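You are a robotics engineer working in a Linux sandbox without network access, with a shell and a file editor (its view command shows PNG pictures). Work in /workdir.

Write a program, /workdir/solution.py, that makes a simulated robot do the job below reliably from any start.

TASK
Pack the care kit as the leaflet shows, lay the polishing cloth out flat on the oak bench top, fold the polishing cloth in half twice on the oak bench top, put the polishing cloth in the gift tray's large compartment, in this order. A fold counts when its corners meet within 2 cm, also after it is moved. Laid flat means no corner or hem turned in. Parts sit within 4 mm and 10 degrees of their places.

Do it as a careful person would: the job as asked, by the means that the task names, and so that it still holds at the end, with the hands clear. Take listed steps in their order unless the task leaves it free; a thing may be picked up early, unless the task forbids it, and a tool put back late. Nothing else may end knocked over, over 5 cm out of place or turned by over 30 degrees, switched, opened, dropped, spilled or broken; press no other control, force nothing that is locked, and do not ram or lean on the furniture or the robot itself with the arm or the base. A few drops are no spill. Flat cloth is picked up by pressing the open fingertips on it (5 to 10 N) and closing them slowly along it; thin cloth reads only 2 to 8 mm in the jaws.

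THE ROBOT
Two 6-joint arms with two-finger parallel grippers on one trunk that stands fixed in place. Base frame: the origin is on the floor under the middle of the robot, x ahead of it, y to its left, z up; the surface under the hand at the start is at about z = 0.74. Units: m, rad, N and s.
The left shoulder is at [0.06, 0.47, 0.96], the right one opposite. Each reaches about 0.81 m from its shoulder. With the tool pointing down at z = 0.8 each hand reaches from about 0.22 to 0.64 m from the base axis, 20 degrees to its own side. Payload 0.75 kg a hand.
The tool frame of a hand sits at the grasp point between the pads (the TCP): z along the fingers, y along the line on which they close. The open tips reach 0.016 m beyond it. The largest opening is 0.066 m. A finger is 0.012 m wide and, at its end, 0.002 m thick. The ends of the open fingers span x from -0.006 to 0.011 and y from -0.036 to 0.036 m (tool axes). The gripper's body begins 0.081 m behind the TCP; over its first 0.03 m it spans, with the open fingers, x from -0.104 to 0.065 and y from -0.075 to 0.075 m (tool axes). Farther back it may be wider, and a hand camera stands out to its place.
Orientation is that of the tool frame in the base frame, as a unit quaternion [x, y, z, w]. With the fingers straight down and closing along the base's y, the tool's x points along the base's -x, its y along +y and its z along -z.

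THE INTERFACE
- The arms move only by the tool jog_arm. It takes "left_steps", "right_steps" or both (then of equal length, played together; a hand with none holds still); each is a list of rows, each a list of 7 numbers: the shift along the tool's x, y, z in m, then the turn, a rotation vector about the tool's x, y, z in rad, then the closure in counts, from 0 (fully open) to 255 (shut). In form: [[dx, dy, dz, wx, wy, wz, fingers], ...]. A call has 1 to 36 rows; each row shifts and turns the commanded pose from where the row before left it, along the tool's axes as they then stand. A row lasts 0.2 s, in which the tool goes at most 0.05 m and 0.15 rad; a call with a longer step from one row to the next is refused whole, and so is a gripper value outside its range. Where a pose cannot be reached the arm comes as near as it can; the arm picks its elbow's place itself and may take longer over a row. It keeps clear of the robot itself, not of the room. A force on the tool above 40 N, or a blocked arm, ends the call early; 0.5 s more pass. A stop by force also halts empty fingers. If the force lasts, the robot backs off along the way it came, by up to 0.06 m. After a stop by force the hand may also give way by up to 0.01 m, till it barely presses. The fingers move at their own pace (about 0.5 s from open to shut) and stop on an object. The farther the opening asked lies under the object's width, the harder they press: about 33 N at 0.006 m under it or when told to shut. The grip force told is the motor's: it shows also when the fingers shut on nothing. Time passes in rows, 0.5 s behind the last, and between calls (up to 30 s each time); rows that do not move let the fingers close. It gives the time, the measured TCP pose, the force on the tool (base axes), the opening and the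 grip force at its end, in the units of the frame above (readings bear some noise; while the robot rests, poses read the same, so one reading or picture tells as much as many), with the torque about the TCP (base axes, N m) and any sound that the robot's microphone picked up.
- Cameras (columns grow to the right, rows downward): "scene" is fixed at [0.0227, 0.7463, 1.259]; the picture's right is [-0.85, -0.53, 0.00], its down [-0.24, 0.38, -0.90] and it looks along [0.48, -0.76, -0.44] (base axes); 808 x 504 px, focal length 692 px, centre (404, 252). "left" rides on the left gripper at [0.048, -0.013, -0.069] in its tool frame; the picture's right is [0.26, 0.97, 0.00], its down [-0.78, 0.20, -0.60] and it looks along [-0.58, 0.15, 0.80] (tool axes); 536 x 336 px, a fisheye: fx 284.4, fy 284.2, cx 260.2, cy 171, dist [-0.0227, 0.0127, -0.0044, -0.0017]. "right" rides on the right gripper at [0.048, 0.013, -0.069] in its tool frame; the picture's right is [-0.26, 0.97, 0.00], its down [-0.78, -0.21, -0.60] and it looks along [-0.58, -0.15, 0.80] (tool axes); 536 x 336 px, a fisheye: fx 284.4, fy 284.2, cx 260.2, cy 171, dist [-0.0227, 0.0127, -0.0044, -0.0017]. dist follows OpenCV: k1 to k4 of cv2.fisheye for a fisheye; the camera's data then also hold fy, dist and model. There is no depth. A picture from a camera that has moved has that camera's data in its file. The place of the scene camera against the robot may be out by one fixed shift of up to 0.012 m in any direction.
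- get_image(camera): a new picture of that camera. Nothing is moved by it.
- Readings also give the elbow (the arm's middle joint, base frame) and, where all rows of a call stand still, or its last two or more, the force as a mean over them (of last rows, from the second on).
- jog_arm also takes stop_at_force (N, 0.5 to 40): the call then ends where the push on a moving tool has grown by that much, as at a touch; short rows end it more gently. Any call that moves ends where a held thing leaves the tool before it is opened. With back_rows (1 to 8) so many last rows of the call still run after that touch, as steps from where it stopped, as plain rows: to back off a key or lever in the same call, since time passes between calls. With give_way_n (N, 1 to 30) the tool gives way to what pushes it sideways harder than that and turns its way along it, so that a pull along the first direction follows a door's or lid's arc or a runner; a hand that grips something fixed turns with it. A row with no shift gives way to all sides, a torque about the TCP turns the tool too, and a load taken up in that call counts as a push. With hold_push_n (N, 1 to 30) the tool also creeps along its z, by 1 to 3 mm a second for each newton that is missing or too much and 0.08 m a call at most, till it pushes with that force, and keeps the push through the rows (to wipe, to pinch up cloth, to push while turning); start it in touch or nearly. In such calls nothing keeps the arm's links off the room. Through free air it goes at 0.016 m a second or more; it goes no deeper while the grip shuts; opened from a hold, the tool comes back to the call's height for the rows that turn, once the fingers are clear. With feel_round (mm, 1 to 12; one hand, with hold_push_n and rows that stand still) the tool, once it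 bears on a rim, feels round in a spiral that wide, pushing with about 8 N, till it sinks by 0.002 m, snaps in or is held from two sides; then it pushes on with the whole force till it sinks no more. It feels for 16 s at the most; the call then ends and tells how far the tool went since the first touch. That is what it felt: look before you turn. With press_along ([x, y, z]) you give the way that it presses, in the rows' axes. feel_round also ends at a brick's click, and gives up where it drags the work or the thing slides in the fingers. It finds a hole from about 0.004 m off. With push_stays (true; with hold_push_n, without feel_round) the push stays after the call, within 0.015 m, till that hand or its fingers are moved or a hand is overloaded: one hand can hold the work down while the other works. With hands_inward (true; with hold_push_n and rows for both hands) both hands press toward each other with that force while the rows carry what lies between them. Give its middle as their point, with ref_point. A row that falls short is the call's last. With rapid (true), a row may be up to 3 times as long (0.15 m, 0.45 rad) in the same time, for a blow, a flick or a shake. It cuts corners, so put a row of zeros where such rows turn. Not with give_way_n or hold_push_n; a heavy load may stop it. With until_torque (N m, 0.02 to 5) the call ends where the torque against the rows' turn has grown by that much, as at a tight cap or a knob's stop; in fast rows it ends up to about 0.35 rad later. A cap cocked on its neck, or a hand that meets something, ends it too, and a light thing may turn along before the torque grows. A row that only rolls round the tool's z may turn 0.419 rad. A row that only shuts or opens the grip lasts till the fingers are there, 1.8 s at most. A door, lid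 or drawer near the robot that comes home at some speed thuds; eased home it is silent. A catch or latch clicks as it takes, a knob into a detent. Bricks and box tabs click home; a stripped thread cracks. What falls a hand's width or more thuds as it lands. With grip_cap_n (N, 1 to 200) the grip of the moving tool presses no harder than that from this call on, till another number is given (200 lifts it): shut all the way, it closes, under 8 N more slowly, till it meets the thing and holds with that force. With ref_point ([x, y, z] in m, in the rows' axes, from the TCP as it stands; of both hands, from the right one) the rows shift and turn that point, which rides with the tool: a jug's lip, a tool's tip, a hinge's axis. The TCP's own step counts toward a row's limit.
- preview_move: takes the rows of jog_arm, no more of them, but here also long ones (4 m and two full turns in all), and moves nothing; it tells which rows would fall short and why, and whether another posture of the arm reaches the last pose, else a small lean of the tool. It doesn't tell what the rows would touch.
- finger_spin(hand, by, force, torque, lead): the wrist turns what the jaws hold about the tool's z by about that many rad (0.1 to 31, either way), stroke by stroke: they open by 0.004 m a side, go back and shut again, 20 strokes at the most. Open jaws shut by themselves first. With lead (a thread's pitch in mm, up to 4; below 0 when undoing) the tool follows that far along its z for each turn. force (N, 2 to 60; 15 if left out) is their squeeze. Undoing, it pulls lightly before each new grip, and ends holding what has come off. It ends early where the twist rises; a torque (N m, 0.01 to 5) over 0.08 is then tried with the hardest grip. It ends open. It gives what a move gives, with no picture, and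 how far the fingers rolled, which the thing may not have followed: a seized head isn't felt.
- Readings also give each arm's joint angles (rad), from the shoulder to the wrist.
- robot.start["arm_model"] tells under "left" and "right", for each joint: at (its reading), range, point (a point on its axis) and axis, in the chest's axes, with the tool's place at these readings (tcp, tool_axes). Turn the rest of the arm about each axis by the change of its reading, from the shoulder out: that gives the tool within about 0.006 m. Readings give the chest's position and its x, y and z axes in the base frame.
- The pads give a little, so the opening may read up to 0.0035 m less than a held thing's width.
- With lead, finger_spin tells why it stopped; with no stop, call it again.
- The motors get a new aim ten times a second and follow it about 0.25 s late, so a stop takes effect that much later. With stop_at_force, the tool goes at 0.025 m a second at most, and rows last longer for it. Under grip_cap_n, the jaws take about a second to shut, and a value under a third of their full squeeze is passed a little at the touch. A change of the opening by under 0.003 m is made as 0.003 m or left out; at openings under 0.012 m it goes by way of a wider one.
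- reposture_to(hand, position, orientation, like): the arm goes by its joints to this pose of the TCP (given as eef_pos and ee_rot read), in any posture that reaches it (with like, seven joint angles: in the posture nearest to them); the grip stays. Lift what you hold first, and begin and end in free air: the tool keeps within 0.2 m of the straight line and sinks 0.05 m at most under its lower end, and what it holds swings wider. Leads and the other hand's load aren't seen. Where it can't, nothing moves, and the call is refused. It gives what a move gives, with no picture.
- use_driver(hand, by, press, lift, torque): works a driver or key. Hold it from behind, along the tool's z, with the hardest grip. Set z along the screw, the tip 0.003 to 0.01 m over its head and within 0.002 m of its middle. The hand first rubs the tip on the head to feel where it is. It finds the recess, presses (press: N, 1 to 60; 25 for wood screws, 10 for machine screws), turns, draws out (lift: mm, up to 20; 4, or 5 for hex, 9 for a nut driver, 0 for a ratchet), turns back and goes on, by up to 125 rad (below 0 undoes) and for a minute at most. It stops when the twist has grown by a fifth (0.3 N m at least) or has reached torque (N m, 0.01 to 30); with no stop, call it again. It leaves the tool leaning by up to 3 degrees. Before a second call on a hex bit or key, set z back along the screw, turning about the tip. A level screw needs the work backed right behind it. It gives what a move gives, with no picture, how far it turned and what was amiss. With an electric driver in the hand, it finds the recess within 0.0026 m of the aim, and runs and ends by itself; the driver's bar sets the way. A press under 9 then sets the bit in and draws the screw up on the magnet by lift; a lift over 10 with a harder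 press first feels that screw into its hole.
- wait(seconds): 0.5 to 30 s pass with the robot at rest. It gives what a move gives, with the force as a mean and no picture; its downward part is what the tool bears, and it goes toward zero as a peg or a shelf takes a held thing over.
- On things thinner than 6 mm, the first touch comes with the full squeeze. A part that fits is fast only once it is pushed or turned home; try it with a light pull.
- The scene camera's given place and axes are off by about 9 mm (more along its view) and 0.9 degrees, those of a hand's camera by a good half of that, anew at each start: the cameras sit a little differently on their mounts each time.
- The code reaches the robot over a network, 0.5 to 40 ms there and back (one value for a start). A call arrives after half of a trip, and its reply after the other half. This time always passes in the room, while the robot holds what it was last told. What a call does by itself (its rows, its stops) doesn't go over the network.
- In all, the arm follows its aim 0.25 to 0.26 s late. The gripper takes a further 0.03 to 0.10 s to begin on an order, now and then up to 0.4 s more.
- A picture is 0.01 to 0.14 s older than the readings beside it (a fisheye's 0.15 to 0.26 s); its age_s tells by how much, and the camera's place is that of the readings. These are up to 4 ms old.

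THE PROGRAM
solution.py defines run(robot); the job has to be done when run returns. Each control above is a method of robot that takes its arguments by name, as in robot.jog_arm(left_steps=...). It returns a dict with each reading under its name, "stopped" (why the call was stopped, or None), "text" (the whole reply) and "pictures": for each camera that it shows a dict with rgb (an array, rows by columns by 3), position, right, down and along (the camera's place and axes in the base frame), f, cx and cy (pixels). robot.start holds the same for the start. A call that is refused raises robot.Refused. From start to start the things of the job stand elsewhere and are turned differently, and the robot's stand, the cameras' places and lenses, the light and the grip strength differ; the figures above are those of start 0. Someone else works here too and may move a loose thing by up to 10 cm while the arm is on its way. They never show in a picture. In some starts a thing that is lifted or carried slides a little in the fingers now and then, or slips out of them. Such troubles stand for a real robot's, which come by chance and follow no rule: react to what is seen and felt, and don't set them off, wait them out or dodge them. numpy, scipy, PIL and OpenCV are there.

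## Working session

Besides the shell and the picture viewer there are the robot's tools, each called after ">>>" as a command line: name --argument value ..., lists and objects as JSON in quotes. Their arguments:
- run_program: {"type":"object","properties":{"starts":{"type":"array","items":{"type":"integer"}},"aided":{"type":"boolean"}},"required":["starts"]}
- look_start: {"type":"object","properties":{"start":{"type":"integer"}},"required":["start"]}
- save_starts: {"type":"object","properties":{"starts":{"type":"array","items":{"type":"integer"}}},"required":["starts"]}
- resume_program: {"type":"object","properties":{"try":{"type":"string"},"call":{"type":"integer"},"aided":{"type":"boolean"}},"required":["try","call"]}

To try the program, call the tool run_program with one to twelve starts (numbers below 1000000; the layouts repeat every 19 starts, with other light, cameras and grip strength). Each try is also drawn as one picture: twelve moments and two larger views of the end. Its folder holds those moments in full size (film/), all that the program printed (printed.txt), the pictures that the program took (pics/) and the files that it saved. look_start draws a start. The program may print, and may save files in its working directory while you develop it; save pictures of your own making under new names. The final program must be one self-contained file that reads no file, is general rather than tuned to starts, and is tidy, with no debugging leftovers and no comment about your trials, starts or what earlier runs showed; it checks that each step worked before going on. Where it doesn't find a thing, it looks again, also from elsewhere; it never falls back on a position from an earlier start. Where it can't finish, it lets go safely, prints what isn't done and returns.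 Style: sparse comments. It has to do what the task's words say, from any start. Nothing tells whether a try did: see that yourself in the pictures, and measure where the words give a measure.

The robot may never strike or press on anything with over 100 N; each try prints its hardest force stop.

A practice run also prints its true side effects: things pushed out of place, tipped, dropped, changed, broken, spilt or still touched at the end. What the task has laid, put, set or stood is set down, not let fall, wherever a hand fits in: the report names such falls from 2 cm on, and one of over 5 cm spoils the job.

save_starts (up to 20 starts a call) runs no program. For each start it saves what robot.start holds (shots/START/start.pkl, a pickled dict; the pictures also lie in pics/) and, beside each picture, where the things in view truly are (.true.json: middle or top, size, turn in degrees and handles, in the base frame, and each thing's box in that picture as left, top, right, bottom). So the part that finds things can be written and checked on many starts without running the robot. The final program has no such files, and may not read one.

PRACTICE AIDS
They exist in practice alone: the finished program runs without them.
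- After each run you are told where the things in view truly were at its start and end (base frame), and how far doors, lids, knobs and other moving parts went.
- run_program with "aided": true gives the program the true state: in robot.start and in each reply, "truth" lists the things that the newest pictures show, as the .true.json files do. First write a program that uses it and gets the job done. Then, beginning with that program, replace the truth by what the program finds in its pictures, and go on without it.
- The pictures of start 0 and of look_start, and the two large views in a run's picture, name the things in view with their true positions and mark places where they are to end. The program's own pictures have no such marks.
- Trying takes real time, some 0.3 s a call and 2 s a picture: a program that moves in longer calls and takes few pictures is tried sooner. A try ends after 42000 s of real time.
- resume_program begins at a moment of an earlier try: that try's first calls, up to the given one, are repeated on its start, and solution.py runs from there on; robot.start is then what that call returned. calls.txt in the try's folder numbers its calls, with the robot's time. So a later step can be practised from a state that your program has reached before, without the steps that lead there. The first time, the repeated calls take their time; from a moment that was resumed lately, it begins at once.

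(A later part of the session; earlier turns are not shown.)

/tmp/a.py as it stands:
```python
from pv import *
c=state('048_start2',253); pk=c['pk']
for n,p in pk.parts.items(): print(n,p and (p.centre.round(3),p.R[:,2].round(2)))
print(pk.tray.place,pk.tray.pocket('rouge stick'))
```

```bash
cd /workdir && ls && wc -l src/*.py && cat src/l_folder.py
```

```text
build.py
crop.py
dev
last.sh
mont.py
pics
runs
shots
solution.py
src
start0
tmp
   157 src/a_geom.py
   198 src/b_view.py
   162 src/c_arm.py
   156 src/d_rig.py
   197 src/e_tray.py
    79 src/f_survey.py
    94 src/g_bench.py
   178 src/h_parts.py
   318 src/i_packer.py
   134 src/k_outline.py
   472 src/l_folder.py
  2145 total


class Hands:
    """The ways in which the hands take hold of cloth."""

    def __init__(self, rig):
        self.rig = rig

    def stances(self, arm, places, yaws, opening, give=0.0, floor=0.0):
        """Orientations, the best first, with which both fingertips can stand on the bench at the places."""
        options = [(0.5 * k + 1.5 * abs(turn) + abs(lean), yaw + turn, lean) for k, yaw in enumerate(yaws)
                   for turn in np.arange(-give, give + 0.01, 0.2) for lean in np.arange(-0.6, 0.71, 0.1)]
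        for _, yaw, lean in sorted(options):
            R = downward(yaw, lean)
            poses = [tip_pose(place, floor + height, R) for place in places for height in (0.0, 0.03, 0.065)]
            joints = [arm.solve(*pose, 0.008) for pose in poses]
            if all(q is not None and q[4] > 0.12 for q in joints) and all(
                    self.rig.hand_gap(pose, opening, touch=("bench",)) > 0.007 for pose in poses):
                yield yaw, R

    def stance(self, *args, **options):
        for found in self.stances(*args, **options):
            return found
        raise Trouble("the hand has no room at the cloth")

    def hover(self, arm, place, R, opening=OPEN, floor=0.0, alone=True):
        self.rig.go(arm, arm.solve(*tip_pose(place, floor + 0.065, R)), opening, alone=alone, still=1)

    def touch(self, arm, place, R, opening, floor=0.0):
        self.rig.move({arm: [tip_pose(place, floor + h, R) for h in (0.05, 0.016)]}, 0.08, opening=opening, trust=1)
        self.rig.move({arm: [tip_pose(place, floor + 0.003, R)]}, 0.04, trust=0)

    def press(self, arm, steps, force):
        """Runs steps of pose and opening while the fingertips bear on the bench."""
        rows = [arm.row(q, opening) for pose, opening in steps for q in [arm.solve(*pose)] if q is not None]
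        self.rig.push(arm, rows, force)

    def pinch(self, arm, drift=0 * UP):
        """Shuts the fingers along the bench, the one toward `drift` staying put, and tries the hold with a short lift."""
        (p, R), opening = arm.aim(), arm.opening
        widths = [opening] * 2 + list(np.linspace(opening, 0, 7)) + [0, 0]
        self.press(arm, [((p + drift * (opening - width) / 2, R), width) for width in widths], 5)
        arm.opening = 0.0
        with contextlib.suppress(Stopped):
            self.lift(arm, rise=0.018, still=2)
            return self.holds(arm)
        return False

    @staticmethod
    def holds(arm):
        return 0.0009 < arm.width < 0.025

    def let_go(self, *arms, opening=0.04, rise=0.07):
        self.rig.grip(arms, opening, 3)
        self.lift(*arms, rise=rise)

    def lift(self, *arms, rise=0.07, **options):
        poses = {arm: (arm.aim()[0] + rise * UP, arm.aim()[1]) for arm in arms}
        self.rig.move({arm: [(p, arm.leaning(p, R, 0.004))] for arm, (p, R) in poses.items()}, 0.12, **options)

    @staticmethod
    def over(arm, place, height, R):
        return tip_pose(place, height, arm.leaning(at(place, BENCH_Z + TIP + height), R))

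    def drag(self, arm, start, end, twist=0.0):
        """Slides the cloth with the fingertips pressed on it."""
        yaw = bearing(start - arm.chain.shoulder) - twist / 2
        _, R = self.stance(arm, [start, end], [yaw, yaw + math.pi / 2, yaw - math.pi / 2], 0.012, 0.4)
        self.hover(arm, start, R, 0.012)
        self.touch(arm, start, R, 0.012)
        shares = np.r_[0, np.linspace(0, 1, int(norm(end - start) / 0.012) + 3), 1]
        self.press(arm, [(tip_pose(start + t * (end - start), 0.003, R @ rz(-t * twist)), 0.012) for t in shares], 2)
        self.lift(arm)


class Folder(Hands):
    """Spreads and folds the cloth between the tray and the basket, and lays it in the tray."""
    AHEAD = heading(0)

    def __init__(self, rig, tray, bench, basket, side):
        super().__init__(rig)
        self.tray, self.basket, self.side, self.out = tray, basket, side, heading(side * math.pi / 2)
        self.main = rig.left if side > 0 else rig.right
        self.helper, self.wall = rig.other(self.main), side * bench.sides[side]
        self.origin = (bench.front + 0.008) * self.AHEAD + (tray.footprint() @ self.out[:2]).max() * self.out
        self.home = self.last_seen = self.spot(0.158, 0.185)
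        self.tail = -self.AHEAD

    def spot(self, ahead, aside):
        """A place, measured from where the tray's side meets the bench's front edge."""
        return self.origin + ahead * self.AHEAD + aside * self.out

    def views(self, place, distance=0.4, ways=((0.0, 0.1),)):
        """Pictures of a place, slanted in those of the given ways that the arm can manage."""
        arm, ray, views = self.main, unit([-0.42, 0.05 * self.side, 0.9]), []
        for toward, slant in ways:
            with contextlib.suppress(Trouble):
                q = viewpoint(self.rig, arm, at(place, BENCH_Z), distance, toward, slant, 0.4 * (toward - self.side), ray)
                self.rig.go(arm, q, OPEN, still=1)
                views.append(self.rig.look(arm))
        return views or sweep(self.rig, 0.32)

    def see(self, distance=0.4, z=BENCH_Z + 0.002):
        self.rig.park(self.helper)
        ways = (1.3, 0.45), (0, -0.1), (-1.3, 0.45)
        views = self.views(self.last_seen, distance, ways)
        outline = Outline(views, z)
        if outline.share < 0.04:
            outline = Outline(sweep(self.rig, 0.32), z)
            if outline.share < 0.04:
                raise Trouble("the cloth is nowhere to be seen")
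            views = self.views(outline.centre, distance, ways)
            outline = Outline(views, z)
        for _ in range(3):
            if len(outline.hidden) > 10:
                views += self.views(outline.hidden[len(outline.hidden) // 2], distance)
                outline = Outline(views, z)
        self.last_seen = outline.centre
        return outline

    def see_basket(self):
        near, facing = self.basket.place, self.basket.yaw
        basket = Basket.find(self.views(near, 0.4, ((1.0, 0.45), (-0.5, 0.2))), near, facing)
        if basket is None:
            views = sweep(self.rig, 0.38)
            for ahead, aside in itertools.product((0.2, 0.42), (0.2, 0.42)):
                basket = basket or Basket.find(views, self.spot(ahead, aside), facing)
        if basket is None:
            raise Trouble("the basket is nowhere to be seen")
        self.basket, self.rig.room["basket"] = basket, basket.solids()
        return basket

    def move_basket(self, goal):
        """Slides the basket by its near wall; turns it where there is room."""
        def hold(place, yaw):
            return self.over(arm, place - Basket.RIM.mean() * heading(yaw), 0.035, downward(yaw - self.side * math.pi / 2))
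        arm = self.main
        for _ in range(5):
            basket = self.see_basket()
            if norm(basket.place - goal.place) < 0.015 and abs(basket.yaw - goal.yaw) < 0.12:
                return
            p, R = hold(basket.place, basket.yaw)
            self.rig.go(arm, arm.solve(p - 0.06 * R[:, 2], R), 0.03)
            self.rig.move({arm: [(p, R)]}, 0.08)
            self.rig.grip([arm], 0.0, 4)
            if self.holds(arm):
                path = []
                for t in np.linspace(0, 1, 7)[1:]:
                    step = Basket(basket.place + t * (goal.place - basket.place), basket.yaw + t * (goal.yaw - basket.yaw))
                    excess = (step.footprint() @ self.out[:2]).max() + 0.012 - self.wall
                    path.append(hold(step.place - (t < 1) * max(0.0, excess) * self.out, step.yaw))
                with contextlib.suppress(Stopped):
                    self.rig.move({arm: path}, 0.08)
                yaw = bearing(-arm.pose()[1][:, 0]) + self.side * math.pi / 2
                self.basket = Basket(at(arm.tips(), 0) + Basket.RIM.mean() * heading(yaw), yaw)
                self.rig.room["basket"] = self.basket.solids()
            self.rig.grip([arm], 0.024, 3)
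            self.lift(arm, rise=0.06)
        raise Trouble("the basket cannot be moved")

    OFFSET, PATH = 0.0, ((0.06, 0.08), (0.135, 0.08), (0.215, 0.03), (0.395, 0.02), (0.395, 0.012))

    def draw_out(self):
        """Pinches the cloth at the basket's wall and draws it over that wall, so that two corners trail behind."""
        arm, leave = self.main, -self.out
        self.move_basket(Basket(self.spot(0.19, 0.49), 0.0))
        middle, R = self.basket.place + self.OFFSET * self.AHEAD, downward(bearing(leave), 0.4)
        for depth in (0.06, 0.05, 0.04):
            self.hover(arm, middle + depth * leave, R, 0.04, 0.03)
            self.touch(arm, middle + depth * leave, R, 0.04, 0.007)
            if self.pinch(arm):
                self.last_seen, self.tail = middle + 0.3 * leave, -leave
                self.rig.move({arm: [self.over(arm, middle + far * leave, height, R) for far, height in self.PATH]}, 0.1)
                self.let_go(arm, rise=0.09)
                return self.see_basket()
            self.let_go(arm)
        raise Trouble("the cloth cannot be pinched in the basket")

    def turn(self, outline, to, by):
        """Slides and turns the cloth under the open fingertips."""
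        arm, yaw = self.main, bearing(outline.centre - self.main.chain.shoulder) - by / 2
        self.hover(arm, outline.centre, downward(yaw))
        self.touch(arm, outline.centre, downward(yaw), OPEN)
        count = int(max(abs(by) / 0.09, norm(to - outline.centre) / 0.012)) + 3
        self.press(arm, [(tip_pose(outline.centre + t * (to - outline.centre), 0.003, downward(yaw + t * by)), OPEN)
                         for t in np.r_[0, np.linspace(0, 1, count), 1]], 3)
        self.lift(arm)
        self.last_seen, self.tail = to, rz(0.8 * by) @ self.tail

    def take_middle(self, place, floor):
        """Pinches the cloth with both fingers on it, at a place or as near to it as there is room."""
        arm, yaw = self.main, -self.side * math.pi / 2
        for step, way in itertools.product((0.0, 0.015, 0.03), np.arange(4) * math.pi / 2):
            for _, R in self.stances(arm, [place + step * heading(way)], [yaw, 0.0], 0.04, 0.8, floor):
                self.hover(arm, place + step * heading(way), R, 0.04, 0.03)
                self.touch(arm, place + step * heading(way), R, 0.04, floor + 0.002)
                if self.pinch(arm):
                    return
                raise Trouble("the cloth cannot be pinched")
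        raise Trouble("the hand has no room at the cloth")

    def make_way(self, poses):
        """Moves the helping hand, with its hold on the cloth, as little as leaves the other one room for some poses."""
        arm, rig, joints = self.helper, self.rig, [self.main.solve(*pose) for pose in poses]
        if min(rig.apart(arm, arm.goal, q) for q in joints) > 0.02:
            return
        options = itertools.product(np.arange(0, 0.15, 0.02), (0.03, 0.05, 0.07, 0.1), (0.4, 0.7, 1.0))
        for aside, height, lean in sorted(options, key=lambda o: math.hypot(o[0], o[1]) + 0.02 * o[2]):
            R = rot(np.cross(self.out, UP) * lean) @ arm.upright()
            poses = [(arm.aim()[0] + 0.025 * UP, arm.aim()[1]), self.over(arm, arm.tips() - aside * self.out, height, R)]
            track = arm.track([(p, arm.leaning(p, R, 0.004)) for p, R in poses], pieces=6)
            if track and min(rig.apart(arm, track[-1], q) for q in joints) > 0.02 and all(
                    q[4] > 0.1 and rig.arm_gap(arm, q) > 0.008 for q in track[5:]):
                return rig.follow({arm: track}, 0.1)
        raise Trouble("the hands have no room side by side")

    def approach(self, arm, place, R, opening, alone):
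        if not alone:
            self.make_way([tip_pose(place, height, R) for height in (0.0, 0.03, 0.065)])
        self.hover(arm, place, R, opening, alone=alone)

    def trail(self):
        """Lets the cloth hang from one hand and draws it out along the bench, away from the robot."""
        arm, start, end = self.main, self.spot(0.04, 0.12), self.spot(0.34, 0.22)
        here, R = arm.tips(), downward(bearing(end - start) - self.side * math.pi / 2)
        self.rig.move({arm: [self.over(arm, here, 0.2, arm.aim()[1]), self.over(arm, here, 0.42, arm.upright())]}, 0.18)
        self.rig.follow({arm: [arm.solve(*self.over(arm, start, 0.4, R))]}, 0.15, still=3)
        self.rig.move({arm: [self.over(arm, start + (end - start) * share, height, R)
                             for share, height in ((0, 0.28), (0.75, 0.06), (1, 0.035), (1, 0.012))]}, 0.15)
        self.let_go(arm)
        self.last_seen, self.tail = end + 0.14 * unit(start - end), unit(start - end)

    def lay(self, width):
        """Lets the cloth hang between both hands and draws it onto the bench toward the robot."""
        a, b = (at(arm.tips(), 0) for arm in (self.helper, self.main))
        reach = max(x for x in np.arange(0, 0.33, 0.005) if norm(self.spot(x, 0.07) - at(self.helper.chain.shoulder, 0)) < 0.745)
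        far, near = self.spot(reach, 0.07 + width / 2), self.spot(max(-0.025, reach - 0.3), 0.09 + width / 2)
        turn, up, down = wrap(bearing(self.out) - bearing(b - a)), {}, {}
        for arm, sign in ((self.helper, -1), (self.main, 1)):
            def pose(place, height, share=1.0, lean=0.0):
                spin = np.clip(turn, arm.goal[5] - 2.4, arm.goal[5] + 2.4)
                R = rot(np.cross(UP, sign * unit(b - a)) * 0.2) @ arm.upright()
                return self.over(arm, place, height, ry(lean) @ rz(share * spin) @ blend(arm.aim()[1], R, min(1.0, 2 * share)))
            up[arm] = []
            for t in np.linspace(0, 1, 6):
                half = sign * (t * width + (1 - t) * max(norm(b - a), 0.16)) / 2 * heading(bearing(b - a) + t * turn)
                middle = a + unit(b - a) * max(norm(b - a), 0.16) / 2
                up[arm].append(pose((1 - t) * middle + t * (far - 0.1 * self.AHEAD) + half, min(0.32, 0.1 + 0.7 * t), t))
            up[arm].append(pose(far + half, 0.3))
            down[arm] = [pose(far + (near - far) * share + half, height, 1, 0.2 * lean) for share, height, lean in
                         ((0, 0.255, 0), (0.36, 0.15, 0), (0.72, 0.05, 0.7), (1, 0.03, 1), (1, 0.01, 1))]
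        self.rig.move(up, 0.15, still=3)
        self.rig.move(down, 0.15)
        self.let_go(*down, opening=0.03)
        self.last_seen, self.tail = near + 0.12 * self.AHEAD, -self.AHEAD
        outline = self.see()
        self.tow(outline, outline.centre + (self.spot(0.36, 0) - outline.extreme(self.AHEAD)) @ self.AHEAD * self.AHEAD, -outline.yaw())

    def tow(self, outline, to, by=0.0):
        """Slides the cloth's middle to a place, pulling where the cloth swings round by about the angle wanted."""
        way, length = unit(to - outline.centre), norm(to - outline.centre)
        arms = outline.inside(0.035) - outline.centre
        arms = arms[arms @ way > 0.45 * (arms @ way).max()]
        radii, before = np.linalg.norm(arms, axis=1), np.arctan2(np.cross(way, arms)[:, 2], arms @ way)
        turns = 2 * np.arctan(np.tan(before / 2) * np.exp(-length * radii / (radii ** 2 + 0.013 * outline.share))) - before
        best = np.argmin(np.abs(turns - by) - 1.5 * arms @ way)
        self.drag(self.main, outline.centre + arms[best], to + rz(turns[best]) @ arms[best], turns[best])
        self.last_seen, self.tail = to, rz(turns[best]) @ self.tail

    def clear_place(self, outline, to, by=0.0):
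        """The nearest place for the cloth's middle that keeps it on the bench and off the tray when turned."""
        points = to + np.vstack([(outline.points - outline.centre) @ rz(t * by).T for t in (0.5, 0.75, 1)]) - self.origin
        return to + max(0.0, 0.002 - (points @ self.AHEAD).min()) * self.AHEAD + max(0.0, 0.02 - (points @ self.out).min()) * self.out

    def unroll(self, outline):
        """Draws the cloth away from where it falls short, which rolls out what is tucked under it."""
        ahead, aside = outline.shortfall()[1] @ np.column_stack([self.AHEAD, self.out])
        legs = [self.spot(0.185 - 0.04 * np.sign(ahead), 0.41), self.home + 0.005 * self.AHEAD]
        if aside > 0:
            legs = [self.spot(0.185 + 0.03 * np.sign(ahead), 0.41), self.spot(0.195 - 0.03 * np.sign(ahead), 0.19)]
        self.tow(outline, legs[0], -outline.yaw())
        outline = self.see()
        self.tow(outline, self.clear_place(outline, legs[1], -outline.yaw()), -outline.yaw())

    def grips(self, outline):
        """The two corners, the helping hand's first, that most likely end one hem; None if there are no such."""
        def whole(pair):
            trailing = unit(pair[0].place + pair[1].place - 2 * outline.centre) @ self.tail
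            return 0.05 * trailing - abs(norm(pair[0].place - pair[1].place) - 0.275) - 0.03 * sum(abs(c.angle - 1.5) for c in pair)
        pair = max((p for p in itertools.combinations(outline.corners, 2) if outline.is_hem(*p)), key=whole, default=None)
        if pair and np.cross(pair[1].place - pair[0].place, outline.centre - pair[0].place)[2] * self.side > 0:
            return pair[::-1]
        return pair

    def open_out(self, outline):
        """Hangs the cloth from the best hold that its outline offers, and lays it down again."""
        for _ in range(9):
            pair = self.grips(outline)
            if pair is None:
                break
            first, second = pair
            self.tail = unit(first.place + second.place - 2 * outline.centre)
            ahead, aside = (first.place - self.origin) @ np.column_stack([self.AHEAD, self.out])
            by = wrap(bearing(self.out + 0.25 * self.AHEAD) - bearing(second.place - first.place))
            if 0.005 < ahead < 0.11 and 0.015 < aside < 0.085 and abs(by) < 0.45:
                return self.lay(self.take_pair(outline, first, second))
            by *= abs(by) > 0.35
            if outline.share > 0.62 and by:
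                there = self.spot(0.19, 0.4 if (outline.centre - self.origin) @ self.out < 0.3 else 0.19)
                self.tow(outline, self.clear_place(outline, there, np.clip(by, -0.7, 0.7)), by)
            else:
                to = self.spot(0.055, 0.05) + rz(by) @ (outline.centre - first.place)
                self.turn(outline, self.clear_place(outline, to, by), 1.1 * by)
            outline = self.see()
        place, inward = outline.straight_edge([c for c in outline.corners if c.score > 0.3] or outline.corners)
        self.take_hem(self.main, outline, place, inward, heading(wrap(2 * bearing(inward) + math.pi) / 2), least=0.031)
        return self.trail()

    def take_pair(self, outline, first, second):
        """Takes a hem at both its corners; gives how far apart the hands may go."""
        along, length = unit(second.place - first.place), norm(second.place - first.place)
        inward, insets = np.cross(along, UP) * self.side, [0.02 if c.angle > 1.25 else 0.028 for c in (first, second)]
        self.take_hem(self.helper, outline, first.place + insets[0] * along, inward, along)
        self.take_hem(self.main, outline, second.place - insets[1] * along, inward, -along, alone=False)
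        return min(0.268, max(0.23, length + 0.015)) - sum(insets)

    def spread(self):
        """Works the cloth until it lies flat, squarely in front of both hands."""
        parked, unrolled, failures = Basket(self.spot(0.47, 0.45), 0.0), 0.0, 0
        for _ in range(40):
            outline = self.see()
            try:
                if outline.covers(self.basket.place) or outline.mask[outline.PLAN.fill(self.basket.footprint())].mean() > 0.5:
                    self.draw_out()
                elif failures % 3 == 2 or outline.mask[outline.PLAN.fill(self.basket.footprint())].mean() > 0.02:
                    self.take_middle((outline.extreme(heading(failures)) + outline.centre) / 2, 0.0)
                    self.trail()
                elif norm(self.basket.place - parked.place) > 0.05:
                    self.move_basket(parked)
                elif (outline.extreme(-self.AHEAD) - self.origin) @ self.AHEAD < -0.004:
                    self.tow(outline, self.clear_place(outline, self.home) + 0.015 * self.AHEAD)
                elif outline.flat():
                    if norm(self.home - outline.centre) < 0.015 and abs(outline.yaw()) < 0.1:
                        return outline
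                    if abs(outline.yaw()) > 0.3:
                        self.unroll(outline)
                    else:
                        (self.tow if norm(self.home - outline.centre) > 0.04 else self.turn)(outline, self.home, -outline.yaw())
                elif outline.share > max(0.65, unrolled + 0.02):
                    unrolled = outline.share
                    self.unroll(outline)
                else:
                    unrolled = 0.0
                    self.open_out(outline)
                failures = 0
            except Trouble:
                failures += 1
                self.recover()
        raise Trouble("the cloth does not lie flat")

    def recover(self):
        """Sets down whatever of the cloth the hands hold and raises them."""
        for arm in (self.helper, self.main):
            with contextlib.suppress(Trouble):
                holders = [a for a in self.rig.arms if a.opening == 0 and self.holds(a)]
                if holders == [arm] and arm.tips()[2] > BENCH_Z + 0.025:
                    self.rig.park(self.rig.other(arm))
                    self.trail() if arm is self.main else self.rig.move(
                        {arm: [self.over(arm, self.spot(0.13, 0.09), height, arm.upright())
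                               for height in (max(0.06, arm.tips()[2] - BENCH_Z - 0.05), 0.012)]}, 0.12)
            with contextlib.suppress(Trouble):
                if arm.opening == 0 or arm.tips()[2] < BENCH_Z + 0.05:
                    self.let_go(arm, opening=0.03)

    def corners(self, outline):
        """The outline's corners: near and far ones, each on the tray's side first."""
        return [outline.extreme(a * self.AHEAD + b * self.out) for a in (-1, 1) for b in (-1, 1)]

    def take_hem(self, arm, outline, place, inward, along, inset=0.0, alone=True, least=0.022, layers=1):
        """Pinches a hem with one finger on the cloth and one beside it; gives the length of cloth in the jaws.

        With an inset, `place` is a corner and the hold lies that far along the hem from it."""
        def middle():
            start = outline.hem(place + 0.014 * inward, -along) if inset else place
            return outline.hem(start + inset * along, -inward) + (bite - opening / 2) * inward
        for bite in least + np.array([0, 0.002, 0.005, 0.009, 0.014]):
            opening = bite + 0.007
            R = rot(np.cross(inward, UP) * (0.06 * layers - 0.03)) @ self.stance(arm, [middle()], [bearing(along)], opening, 0.2)[1]
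            self.approach(arm, middle(), R, 0.05, alone)
            if not outline.refresh(self.rig.look(arm)):
                raise Trouble("the cloth has moved")
            self.touch(arm, middle(), R, opening)
            if self.pinch(arm, inward) and arm.width > 0.0032 * (layers - 1):
                return bite
            self.let_go(arm, opening=0.02, rise=0.03)
        raise Trouble("the cloth's hem cannot be pinched")

    def turn_over(self, before, holds, way, slid, roll=0.0):
        """Swings held hems round the fold line and lays them on their places, which `holds` gives with the bites."""
        facing = {arm: bearing(-arm.upright()[:, 0]) for arm in holds}
        for angles in ((1.5, 1.0), (0.65, 0.3, 0.0)):
            moved = before.slide([self.rig.look(arm) for arm in holds], way, 0.07, slid)
            self.rig.move({arm: [self.over(arm, moved(place) + (radius * math.cos(a) - 0.14) * way, 0.013 + radius * math.sin(a),
                                           downward(facing[arm], roll * math.cos(a), bearing(-way)))
                                 for a in angles for radius in [0.133 - bite - 0.012 * math.sin(a)]]
                           for arm, (place, bite) in holds.items()}, 0.1, still=1)
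        self.let_go(*holds, opening=0.025)
        self.last_seen = moved(before.hem(before.centre + 0.13 * way, way)) - 0.07 * way

    def first_fold(self, outline):
        """Carries the near corners to the far ones, a hand each; lifting them draws the far ones into reach."""
        before, (n0, n1, f0, f1) = copy.copy(outline), self.corners(outline)
        ahead = unit(f0 + f1 - n0 - n1)
        aside = np.cross(UP, ahead) * self.side
        sides = {self.helper: (n0, aside), self.main: (n1, -aside)}
        bites = {arm: self.take_hem(arm, outline, corner, ahead, along, 0.016, arm is self.helper)
                 for arm, (corner, along) in sides.items()}
        middle = (self.main.tips() + self.helper.tips()) / 2
        half = min(0.12, norm(self.main.tips() - middle))
        self.rig.move({arm: [self.over(arm, middle - half * along, 0.165, downward(bearing(along)))]
                       for arm, (_, along) in sides.items()}, 0.12, still=2)
        middle = (before.hem(f0 - 0.014 * ahead, -aside) + before.hem(f1 - 0.014 * ahead, aside)) / 2
        holds = {arm: (before.hem(middle - half * along, ahead), bites[arm]) for arm, (_, along) in sides.items()}
        self.turn_over(before, holds, ahead, 0.15)

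    def second_fold(self, outline):
        """Carries the strip's end at the tray over to its other end."""
        arm, before, (n0, n1, f0, f1) = self.main, copy.copy(outline), self.corners(outline)
        along = unit(n1 + f1 - n0 - f0)
        ahead = np.cross(along, UP) * self.side
        bite = self.take_hem(arm, outline, f0, along, -ahead, 0.05, least=0.025, layers=2)
        self.rig.move({arm: [self.over(arm, arm.tips() + far * along, height, arm.upright())
                             for far, height in ((0.015, 0.05), (0.055, 0.095))]}, 0.1, still=2)
        place = before.hem(before.hem(f1 - 0.014 * along, ahead) - 0.05 * ahead, along)
        self.turn_over(before, {arm: (place, bite)}, along, 0.06, 0.5)

    def take_spine(self, outline):
        """Slips one finger under the packet's folded side; gives where the packet's middle lies from the hand."""
        arm, (n0, n1, f0, f1) = self.main, self.corners(outline)
        along = unit(n1 + f1 - n0 - f0 + self.side * np.cross(UP, f0 + f1 - n0 - n1))
        ahead = np.cross(along, UP) * self.side
        R = downward(bearing(ahead), 0.6, bearing(along))
        for bite in (0.008, 0.013, 0.018):
            self.hover(arm, outline.hem((n0 + f0) / 2, -along), R, 0.04)
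            if not outline.refresh(self.rig.look(arm)):
                raise Trouble("the cloth has moved")
            spine = outline.hem((n0 + f0) / 2, -along)

            def pose(depth, opening, height=0.001):
                return tip_pose(spine + depth * along, height, R)[0] + R[:, 1] * self.side * opening / 2, R
            self.rig.move({arm: [pose(-0.014, 0.04, h) for h in (0.04, 0.014)]}, 0.08, trust=1)
            self.rig.move({arm: [pose(-0.014, 0.04)]}, 0.04, trust=0)
            steps = [(-0.014, 0.04), *np.linspace((-0.014, 0.04), (bite, 0.04), 5),
                     *np.linspace((bite, 0.04), (bite + 0.004, 0), 8)] + [(bite + 0.004, 0)] * 2
            self.press(arm, [(pose(*step), step[1]) for step in steps], 3)
            if self.holds(arm):
                return ahead
            self.let_go(arm, opening=0.02)
        raise Trouble("the folded cloth cannot be taken")

    def stow(self, outline):
        """Draws the packet over the tray's wall into the large compartment."""
        arm, ahead = self.main, self.take_spine(outline)
        middle = at(self.tray.world([-0.034, 0, 0]), 0)
        inward = max((heading(self.tray.yaw + k * math.pi / 2) for k in range(4)), key=lambda d: -d @ self.out)
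        start, first, last = at(arm.tips(), 0), arm.aim()[1], downward(bearing(np.cross(UP, inward) * self.side))
        middle = middle + ((start - outline.centre) @ ahead) * np.cross(UP, inward) * self.side
        marks = ((start + 0.02 * inward, 0.04, 0.2), (middle - 0.14 * inward, 0.065, 0.6), (middle - 0.06 * inward, 0.065, 1),
                 (middle + 0.02 * inward, 0.05, 1), (middle + 0.05 * inward, 0.016, 1))
        self.rig.move({arm: [self.over(arm, place, height, blend(first, last, t)) for place, height, t in marks]}, 0.1, trust=1)
        self.let_go(arm, opening=0.03, rise=0.09)
        self.last_seen = middle
```

```bash
cd /workdir && cat src/k_outline.py && cat dev/x_cloth.py && cat dev/a.py && cat dev/ed.py
```

```text
class Corner:
    """A point of the cloth's outline that may be one of its own corners."""

    def __init__(self, outline, index):
        def along(a, b):
            return outline.points[(index + np.arange(a, b, np.sign(b))) % len(outline.points)]
        self.index, self.place = index, outline.points[index]
        legs = [unit(along(12 * s, 22 * s).mean(0) - along(2 * s, 9 * s).mean(0)) for s in (1, -1)]
        self.inward, self.angle = unit(along(8, 18).mean(0) + along(-8, -18).mean(0) - 2 * self.place), angle(*legs)
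        self.blur = max(sample(outline.blur, outline.PLAN.cells(along(3 * s, 25 * s))).mean() for s in (1, -1))
        self.score = math.exp(-(max(0.0, abs(self.angle - 1.2) - 0.45) / 0.3) ** 2 - (max(0.0, self.blur - 0.004) / 0.008) ** 2)


class Outline:
    """The cloth as seen from above. Where the views disagree on its edge (`blur`), it is off the bench."""
    SIDE = 0.28
    PLAN = Plan((0.1, -0.8), (1.0, 0.8), 0.002)

    def __init__(self, views, z=BENCH_Z + 0.002):
        self.z = z
        cloth, ground, seen = np.any([self.classify(view) for view in views], 0)
        self.blur = cv2.distanceTransform(morph(cloth, cv2.MORPH_CLOSE, 2).astype(np.uint8), cv2.DIST_L2, 3) * self.PLAN.cell
        self.trace(cloth & ~ground)
        self.hidden = self.PLAN.xy[morph(self.mask, cv2.MORPH_DILATE, 2) & ~seen]

    def classify(self, view):
        colours, seen = self.PLAN.lay(view, self.z)
        seen &= np.linalg.norm(self.PLAN.xy - view.c[:2], axis=-1) < 1.6 * (view.c[2] - self.z)
        return seen & is_cloth(colours), seen & (is_wood(colours) | is_tray(colours)), seen

    def trace(self, mask):
        mask = largest(morph(morph(mask, cv2.MORPH_CLOSE, 2), cv2.MORPH_OPEN, 1))
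        self.mask = ndimage.binary_fill_holes(mask)
        self.share, self.corners = self.mask.sum() * (self.PLAN.cell / self.SIDE) ** 2, []
        if self.share < 0.04:
            return
        self.centre = at(self.PLAN.xy[self.mask].mean(0), 0)
        ring = cv2.findContours(self.mask.astype(np.uint8), cv2.RETR_EXTERNAL, cv2.CHAIN_APPROX_NONE)[0][0][:, 0]
        ring = ndimage.gaussian_filter1d(self.PLAN.places(ring), 0.8, axis=0, mode="wrap")
        run = np.r_[0, np.cumsum(np.linalg.norm(np.diff(ring, axis=0), axis=1))]
        marks = np.arange(0, run[-1], self.PLAN.cell)
        self.points = np.column_stack([np.interp(marks, run, ring[:, 0]), np.interp(marks, run, ring[:, 1]), 0 * marks])
        before, after = unit(self.points - np.roll(self.points, 12, 0)), unit(np.roll(self.points, -12, 0) - self.points)
        bend = np.arctan2(np.cross(before, after)[:, 2], (before * after).sum(1))
        bend *= np.sign(bend.sum())
        peaks = (bend > 0.65) & (bend == ndimage.maximum_filter1d(bend, 25, mode="wrap"))
        self.corners = [Corner(self, i) for i in np.flatnonzero(peaks)]

    def refresh(self, view):
        """Takes a close picture's word for what it shows; tells whether the cloth is still where it was."""
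        cloth, ground, _ = self.classify(view)
        changed = (cloth & ~self.mask) | (ground & self.mask)
        self.trace(cloth | (self.mask & ~ground))
        return self.share >= 0.04 and not morph(changed, cv2.MORPH_OPEN, 9).any()

    def corner_near(self, place, within=0.03):
        return min((c for c in self.corners if norm(c.place - at(place, 0)) < within),
                   key=lambda c: norm(c.place - at(place, 0)), default=None)

    def extreme(self, direction):
        return self.points[np.argmax(self.points @ direction)]

    def inside(self, margin):
        """Places on the cloth that keep a margin from its edge, or as much of one as there is."""
        depth = cv2.distanceTransform(self.mask.astype(np.uint8), cv2.DIST_L2, 5) * self.PLAN.cell
        places = self.PLAN.xy[depth >= min(margin, 0.7 * depth.max())]
        return np.column_stack([places, np.zeros(len(places))])

    def covers(self, place):
        return sample(self.mask.astype(np.float32), self.PLAN.cells(place)) > 0.5

    def hem(self, place, outward):
        """Where the cloth ends on the line through a place."""
        line = at(place, 0) + np.arange(-0.08, 0.08, 0.001)[:, None] * outward
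        inside = self.covers(line)
        if not inside.any():
            raise Trouble("the cloth's hem is not where it was")
        return line[inside][-1]

    def is_hem(self, a, b):
        """Whether one whole hem runs straight between two corners."""
        across, (i, j) = np.cross(UP, unit(b.place - a.place)), sorted((a.index, b.index))
        off = np.abs((self.points - a.place) @ across)
        bulge = min(off[i:j].max(), np.r_[off[j:], off[:i]].max())
        return bulge < 0.025 and 0.19 < norm(b.place - a.place) < 0.295 and min(a.angle, b.angle) > 0.75 and a.score * b.score > 0.2

    def straight_edge(self, corners):
        """A place well along the longest straight edge that leaves one of the corners, and the way inward there."""
        def run(index, sense):
            line = self.points[(index + sense * np.arange(3, 76)) % len(self.points)]
            count = max(n for n in range(1, len(line)) if np.abs(np.cross(line[:n] - line[0], unit(line[n] - line[0]))).max() < 0.004)
            return line[:count + 1]
        line = max((run(k, sense) for k in [c.index for c in corners] or [0] for sense in (1, -1)), key=len)
        inward = np.cross(UP, unit(line[-1] - line[0]))
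        return line[-len(line) // 8], inward * np.sign(inward @ (self.centre - line[-1]))

    def yaw(self):
        return wrap(4 * math.radians(cv2.minAreaRect((self.points[:, :2] * 1000).astype(np.float32))[2])) / 4

    def shortfall(self):
        """How far the cloth falls short of a full square at worst, and toward which side."""
        middle, _, degrees = cv2.minAreaRect((self.points[:, :2] * 1000).astype(np.float32))
        corners = rectangle(np.array(middle) / 1000, math.radians(degrees), self.SIDE / 2)
        rim = np.linspace(corners, np.roll(corners, 1, 0), 12, endpoint=False).reshape(-1, 2)
        outside = cv2.distanceTransform((~self.mask).astype(np.uint8), cv2.DIST_L2, 5) * self.PLAN.cell
        misses = sample(outside, self.PLAN.cells(rim))
        return misses.max(), unit(at(rim[np.argmax(misses)], 0) - self.centre)

    def flat(self):
        square = sum(c.angle < 1.95 for c in self.corners) == len(self.corners) == 4
        return square and self.share > 0.915 and self.shortfall()[0] < 0.02

    def slide(self, views, outward, depth, farthest):
        """Finds how the cloth's end toward `outward` has slid inward; gives the map from old places to new."""
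        end = self.points @ outward > self.extreme(outward) @ outward - depth
        normal = np.cross(UP, unit(np.roll(self.points, -3, 0) - np.roll(self.points, 3, 0)))[end][::2]
        points = self.points[end][::2]
        normal *= np.sign(((points - self.centre) * normal).sum())
        cloth, ground, _ = np.any([self.classify(view) for view in views], 0)
        field = cv2.GaussianBlur(np.where(ground, -1, cloth).astype(np.float32), (0, 0), 2)
        middle, across = points.mean(0), np.cross(UP, outward)
        shifts = np.array([b * across - a * outward for a in np.arange(-0.01, farthest, 0.002)
                           for b in np.arange(-0.024, 0.025, 0.002)])
        best = (-np.inf,)
        for turn in np.arange(-0.16, 0.161, 0.01):
            inner, outer = (sample(field, self.PLAN.cells((points + s * normal - middle) @ rz(turn).T + middle + shifts[:, None]))
                            for s in (-0.003, 0.005))
            score = (np.minimum(inner, -outer).clip(0) + inner.clip(None, 0)).sum(1)
            best = max(best, (score.max(), turn, np.argmax(score)))
        if best[0] < 6:
            raise Trouble("the cloth's far hem is out of sight")
        return lambda p: rz(best[1]) @ (p - middle) + middle + shifts[best[2]]
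import sys; sys.path[:0]=['/workdir/dev']
from tracer import *
trace(Folder,'see see_basket draw_out take_middle trail lay turn tow open_out spread recover take_hem first_fold second_fold take_spine stow',saving=('see',))
_see=Folder.see
def see(s,*a,**k):
    if G.rec.clock>LIMIT and G.rec.tag!='': raise SystemError('time')
    return _see(s,*a,**k)
Folder.see=see; LIMIT=520
def C(): return np.array(truth('polishing cloth')['own_corners'])+G.off
_pinch=Folder.pinch
def pinch(s,arm,*a):
    r=_pinch(s,arm,*a); s.rig.look(arm); c=C()-arm.tips(); log('pinch',arm.side,r,'%.1f'%(arm.width*1000),mm(min(c,key=norm))); return r
Folder.pinch=pinch
_let=Folder.let_go
def let_go(s,*arms,**k):
    if G.rec.tag in ('first_fold','second_fold','lay'): s.rig.look(arms[-1]); log('release',*[mm(a.tips()-[0,0,.74]) for a in arms],cloth())
    _let(s,*arms,**k)
Folder.let_go=let_go
def extra(f,o):
    for c in f.corners(o)[2:]: f.views(c,.2,((0,0.0),(0,-.6),(1.5,.6),(-1.5,.6)))
    log('extra',cloth()); return o
PATHS=[Folder.PATH,((.06,.1),(.135,.12),(.24,.08),(.33,.03),(.395,.02),(.395,.012)),((.06,.13),(.13,.17),(.22,.14),(.34,.04),(.395,.02),(.395,.012))]
@guarded
def run(robot):
    rig=Rig(begin(robot)); tray,bench,basket=cached(rig); k=start_no()
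    Folder.PATH=PATHS[k%3]; Folder.OFFSET=(0,-.015,-.03,-.015)[k//3%4]
    rig.room['parts']=[Solid(tray.pocket(n)+UP*h/2,np.eye(3),(0,0,h/2),rad) for n,rad,h in zip(Tray.POCKETS,(.01,.022,.015,.025,.01),(.064,.048,.076,.046,.064))]
    f=Folder(rig,tray,bench,basket,-1); G.ctx=dict(f=f,home=basket,quiet=('basket','walls'))
    f.last_seen=basket.place
    f.first_fold(f.spread())
    f.second_fold(extra(f,f.see(.3)))
    f.stow(extra(f,f.see(.25)))
    f.see(.25)
from stub import *
class O(Outline):
    def __init__(s,c,half,yaw=0):
        s.z=.742; s.blur=np.zeros(s.PLAN.shape,np.float32); s.trace(s.PLAN.fill(rectangle(c,yaw,np.array(half)))); s.hidden=[]
    def refresh(s,v): return True
    def slide(s,v,way,d,far): return lambda p:p-way*(.075 if far>.1 else .01)
for k in (0,6,3):
    rig,tray,bench,basket=make(k); packed(rig,tray); rig.look=lambda a=None:None
    f=Folder(rig,tray,bench,basket,-1); f.basket=Basket(f.spot(.47,.45),0.); rig.room['basket']=f.basket.solids()
    flat=lambda yaw=0:O(f.home,(.137,.137),yaw); f.see=lambda *a:(rig.park(f.helper),flat())[1]
    for name,fn in dict(unroll=lambda:f.unroll(flat()),lay=lambda:f.open_out(flat()),f1=lambda:f.first_fold(flat()),f1b=lambda:f.first_fold(flat(.09)),f1c=lambda:f.first_fold(flat(-.09)),
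        f2=lambda:f.second_fold(O(f.spot(.14,.185),(.07,.137))),stow=lambda:f.stow(O(f.spot(.14,.25),(.07,.07)))).items():
        try: rig.park(f.helper); rig.park(f.main); fn(); print(k,name,report(rig))
        except Trouble as e: print(k,name,e,getattr(Arm,'why',''))
"""ed.sub(file,old,new); ed.fn(file,name,new_source) replaces a def (method or function)"""
import re,glob
def path(f): return glob.glob('/workdir/src/%s_*.py'%f)[0] if len(f)==1 else f
def sub(f,a,b):
    p=path(f); s=open(p).read(); assert s.count(a)==1,(s.count(a),a); open(p,'w').write(s.replace(a,b))
def fn(f,name,new):
    p=path(f); L=open(p).read().split('\n')
    I=[i for i,l in enumerate(L) if re.match(r'\s*(def|class) %s\b'%name,l)]; assert len(I)==1,(name,I); i=I[0]
    ind=len(L[i])-len(L[i].lstrip()); j=i+1
    while j<len(L) and (not L[j].strip() or len(L[j])-len(L[j].lstrip())>ind): j+=1
    while not L[j-1].strip(): j-=1
    while L[i-1].strip().startswith('@'): i-=1
    new=new.strip('\n').split('\n') if new.strip() else []
    if not new:
        while not L[i-1].strip(): i-=1
    open(p,'w').write('\n'.join(L[:i]+new+L[j:]))
```

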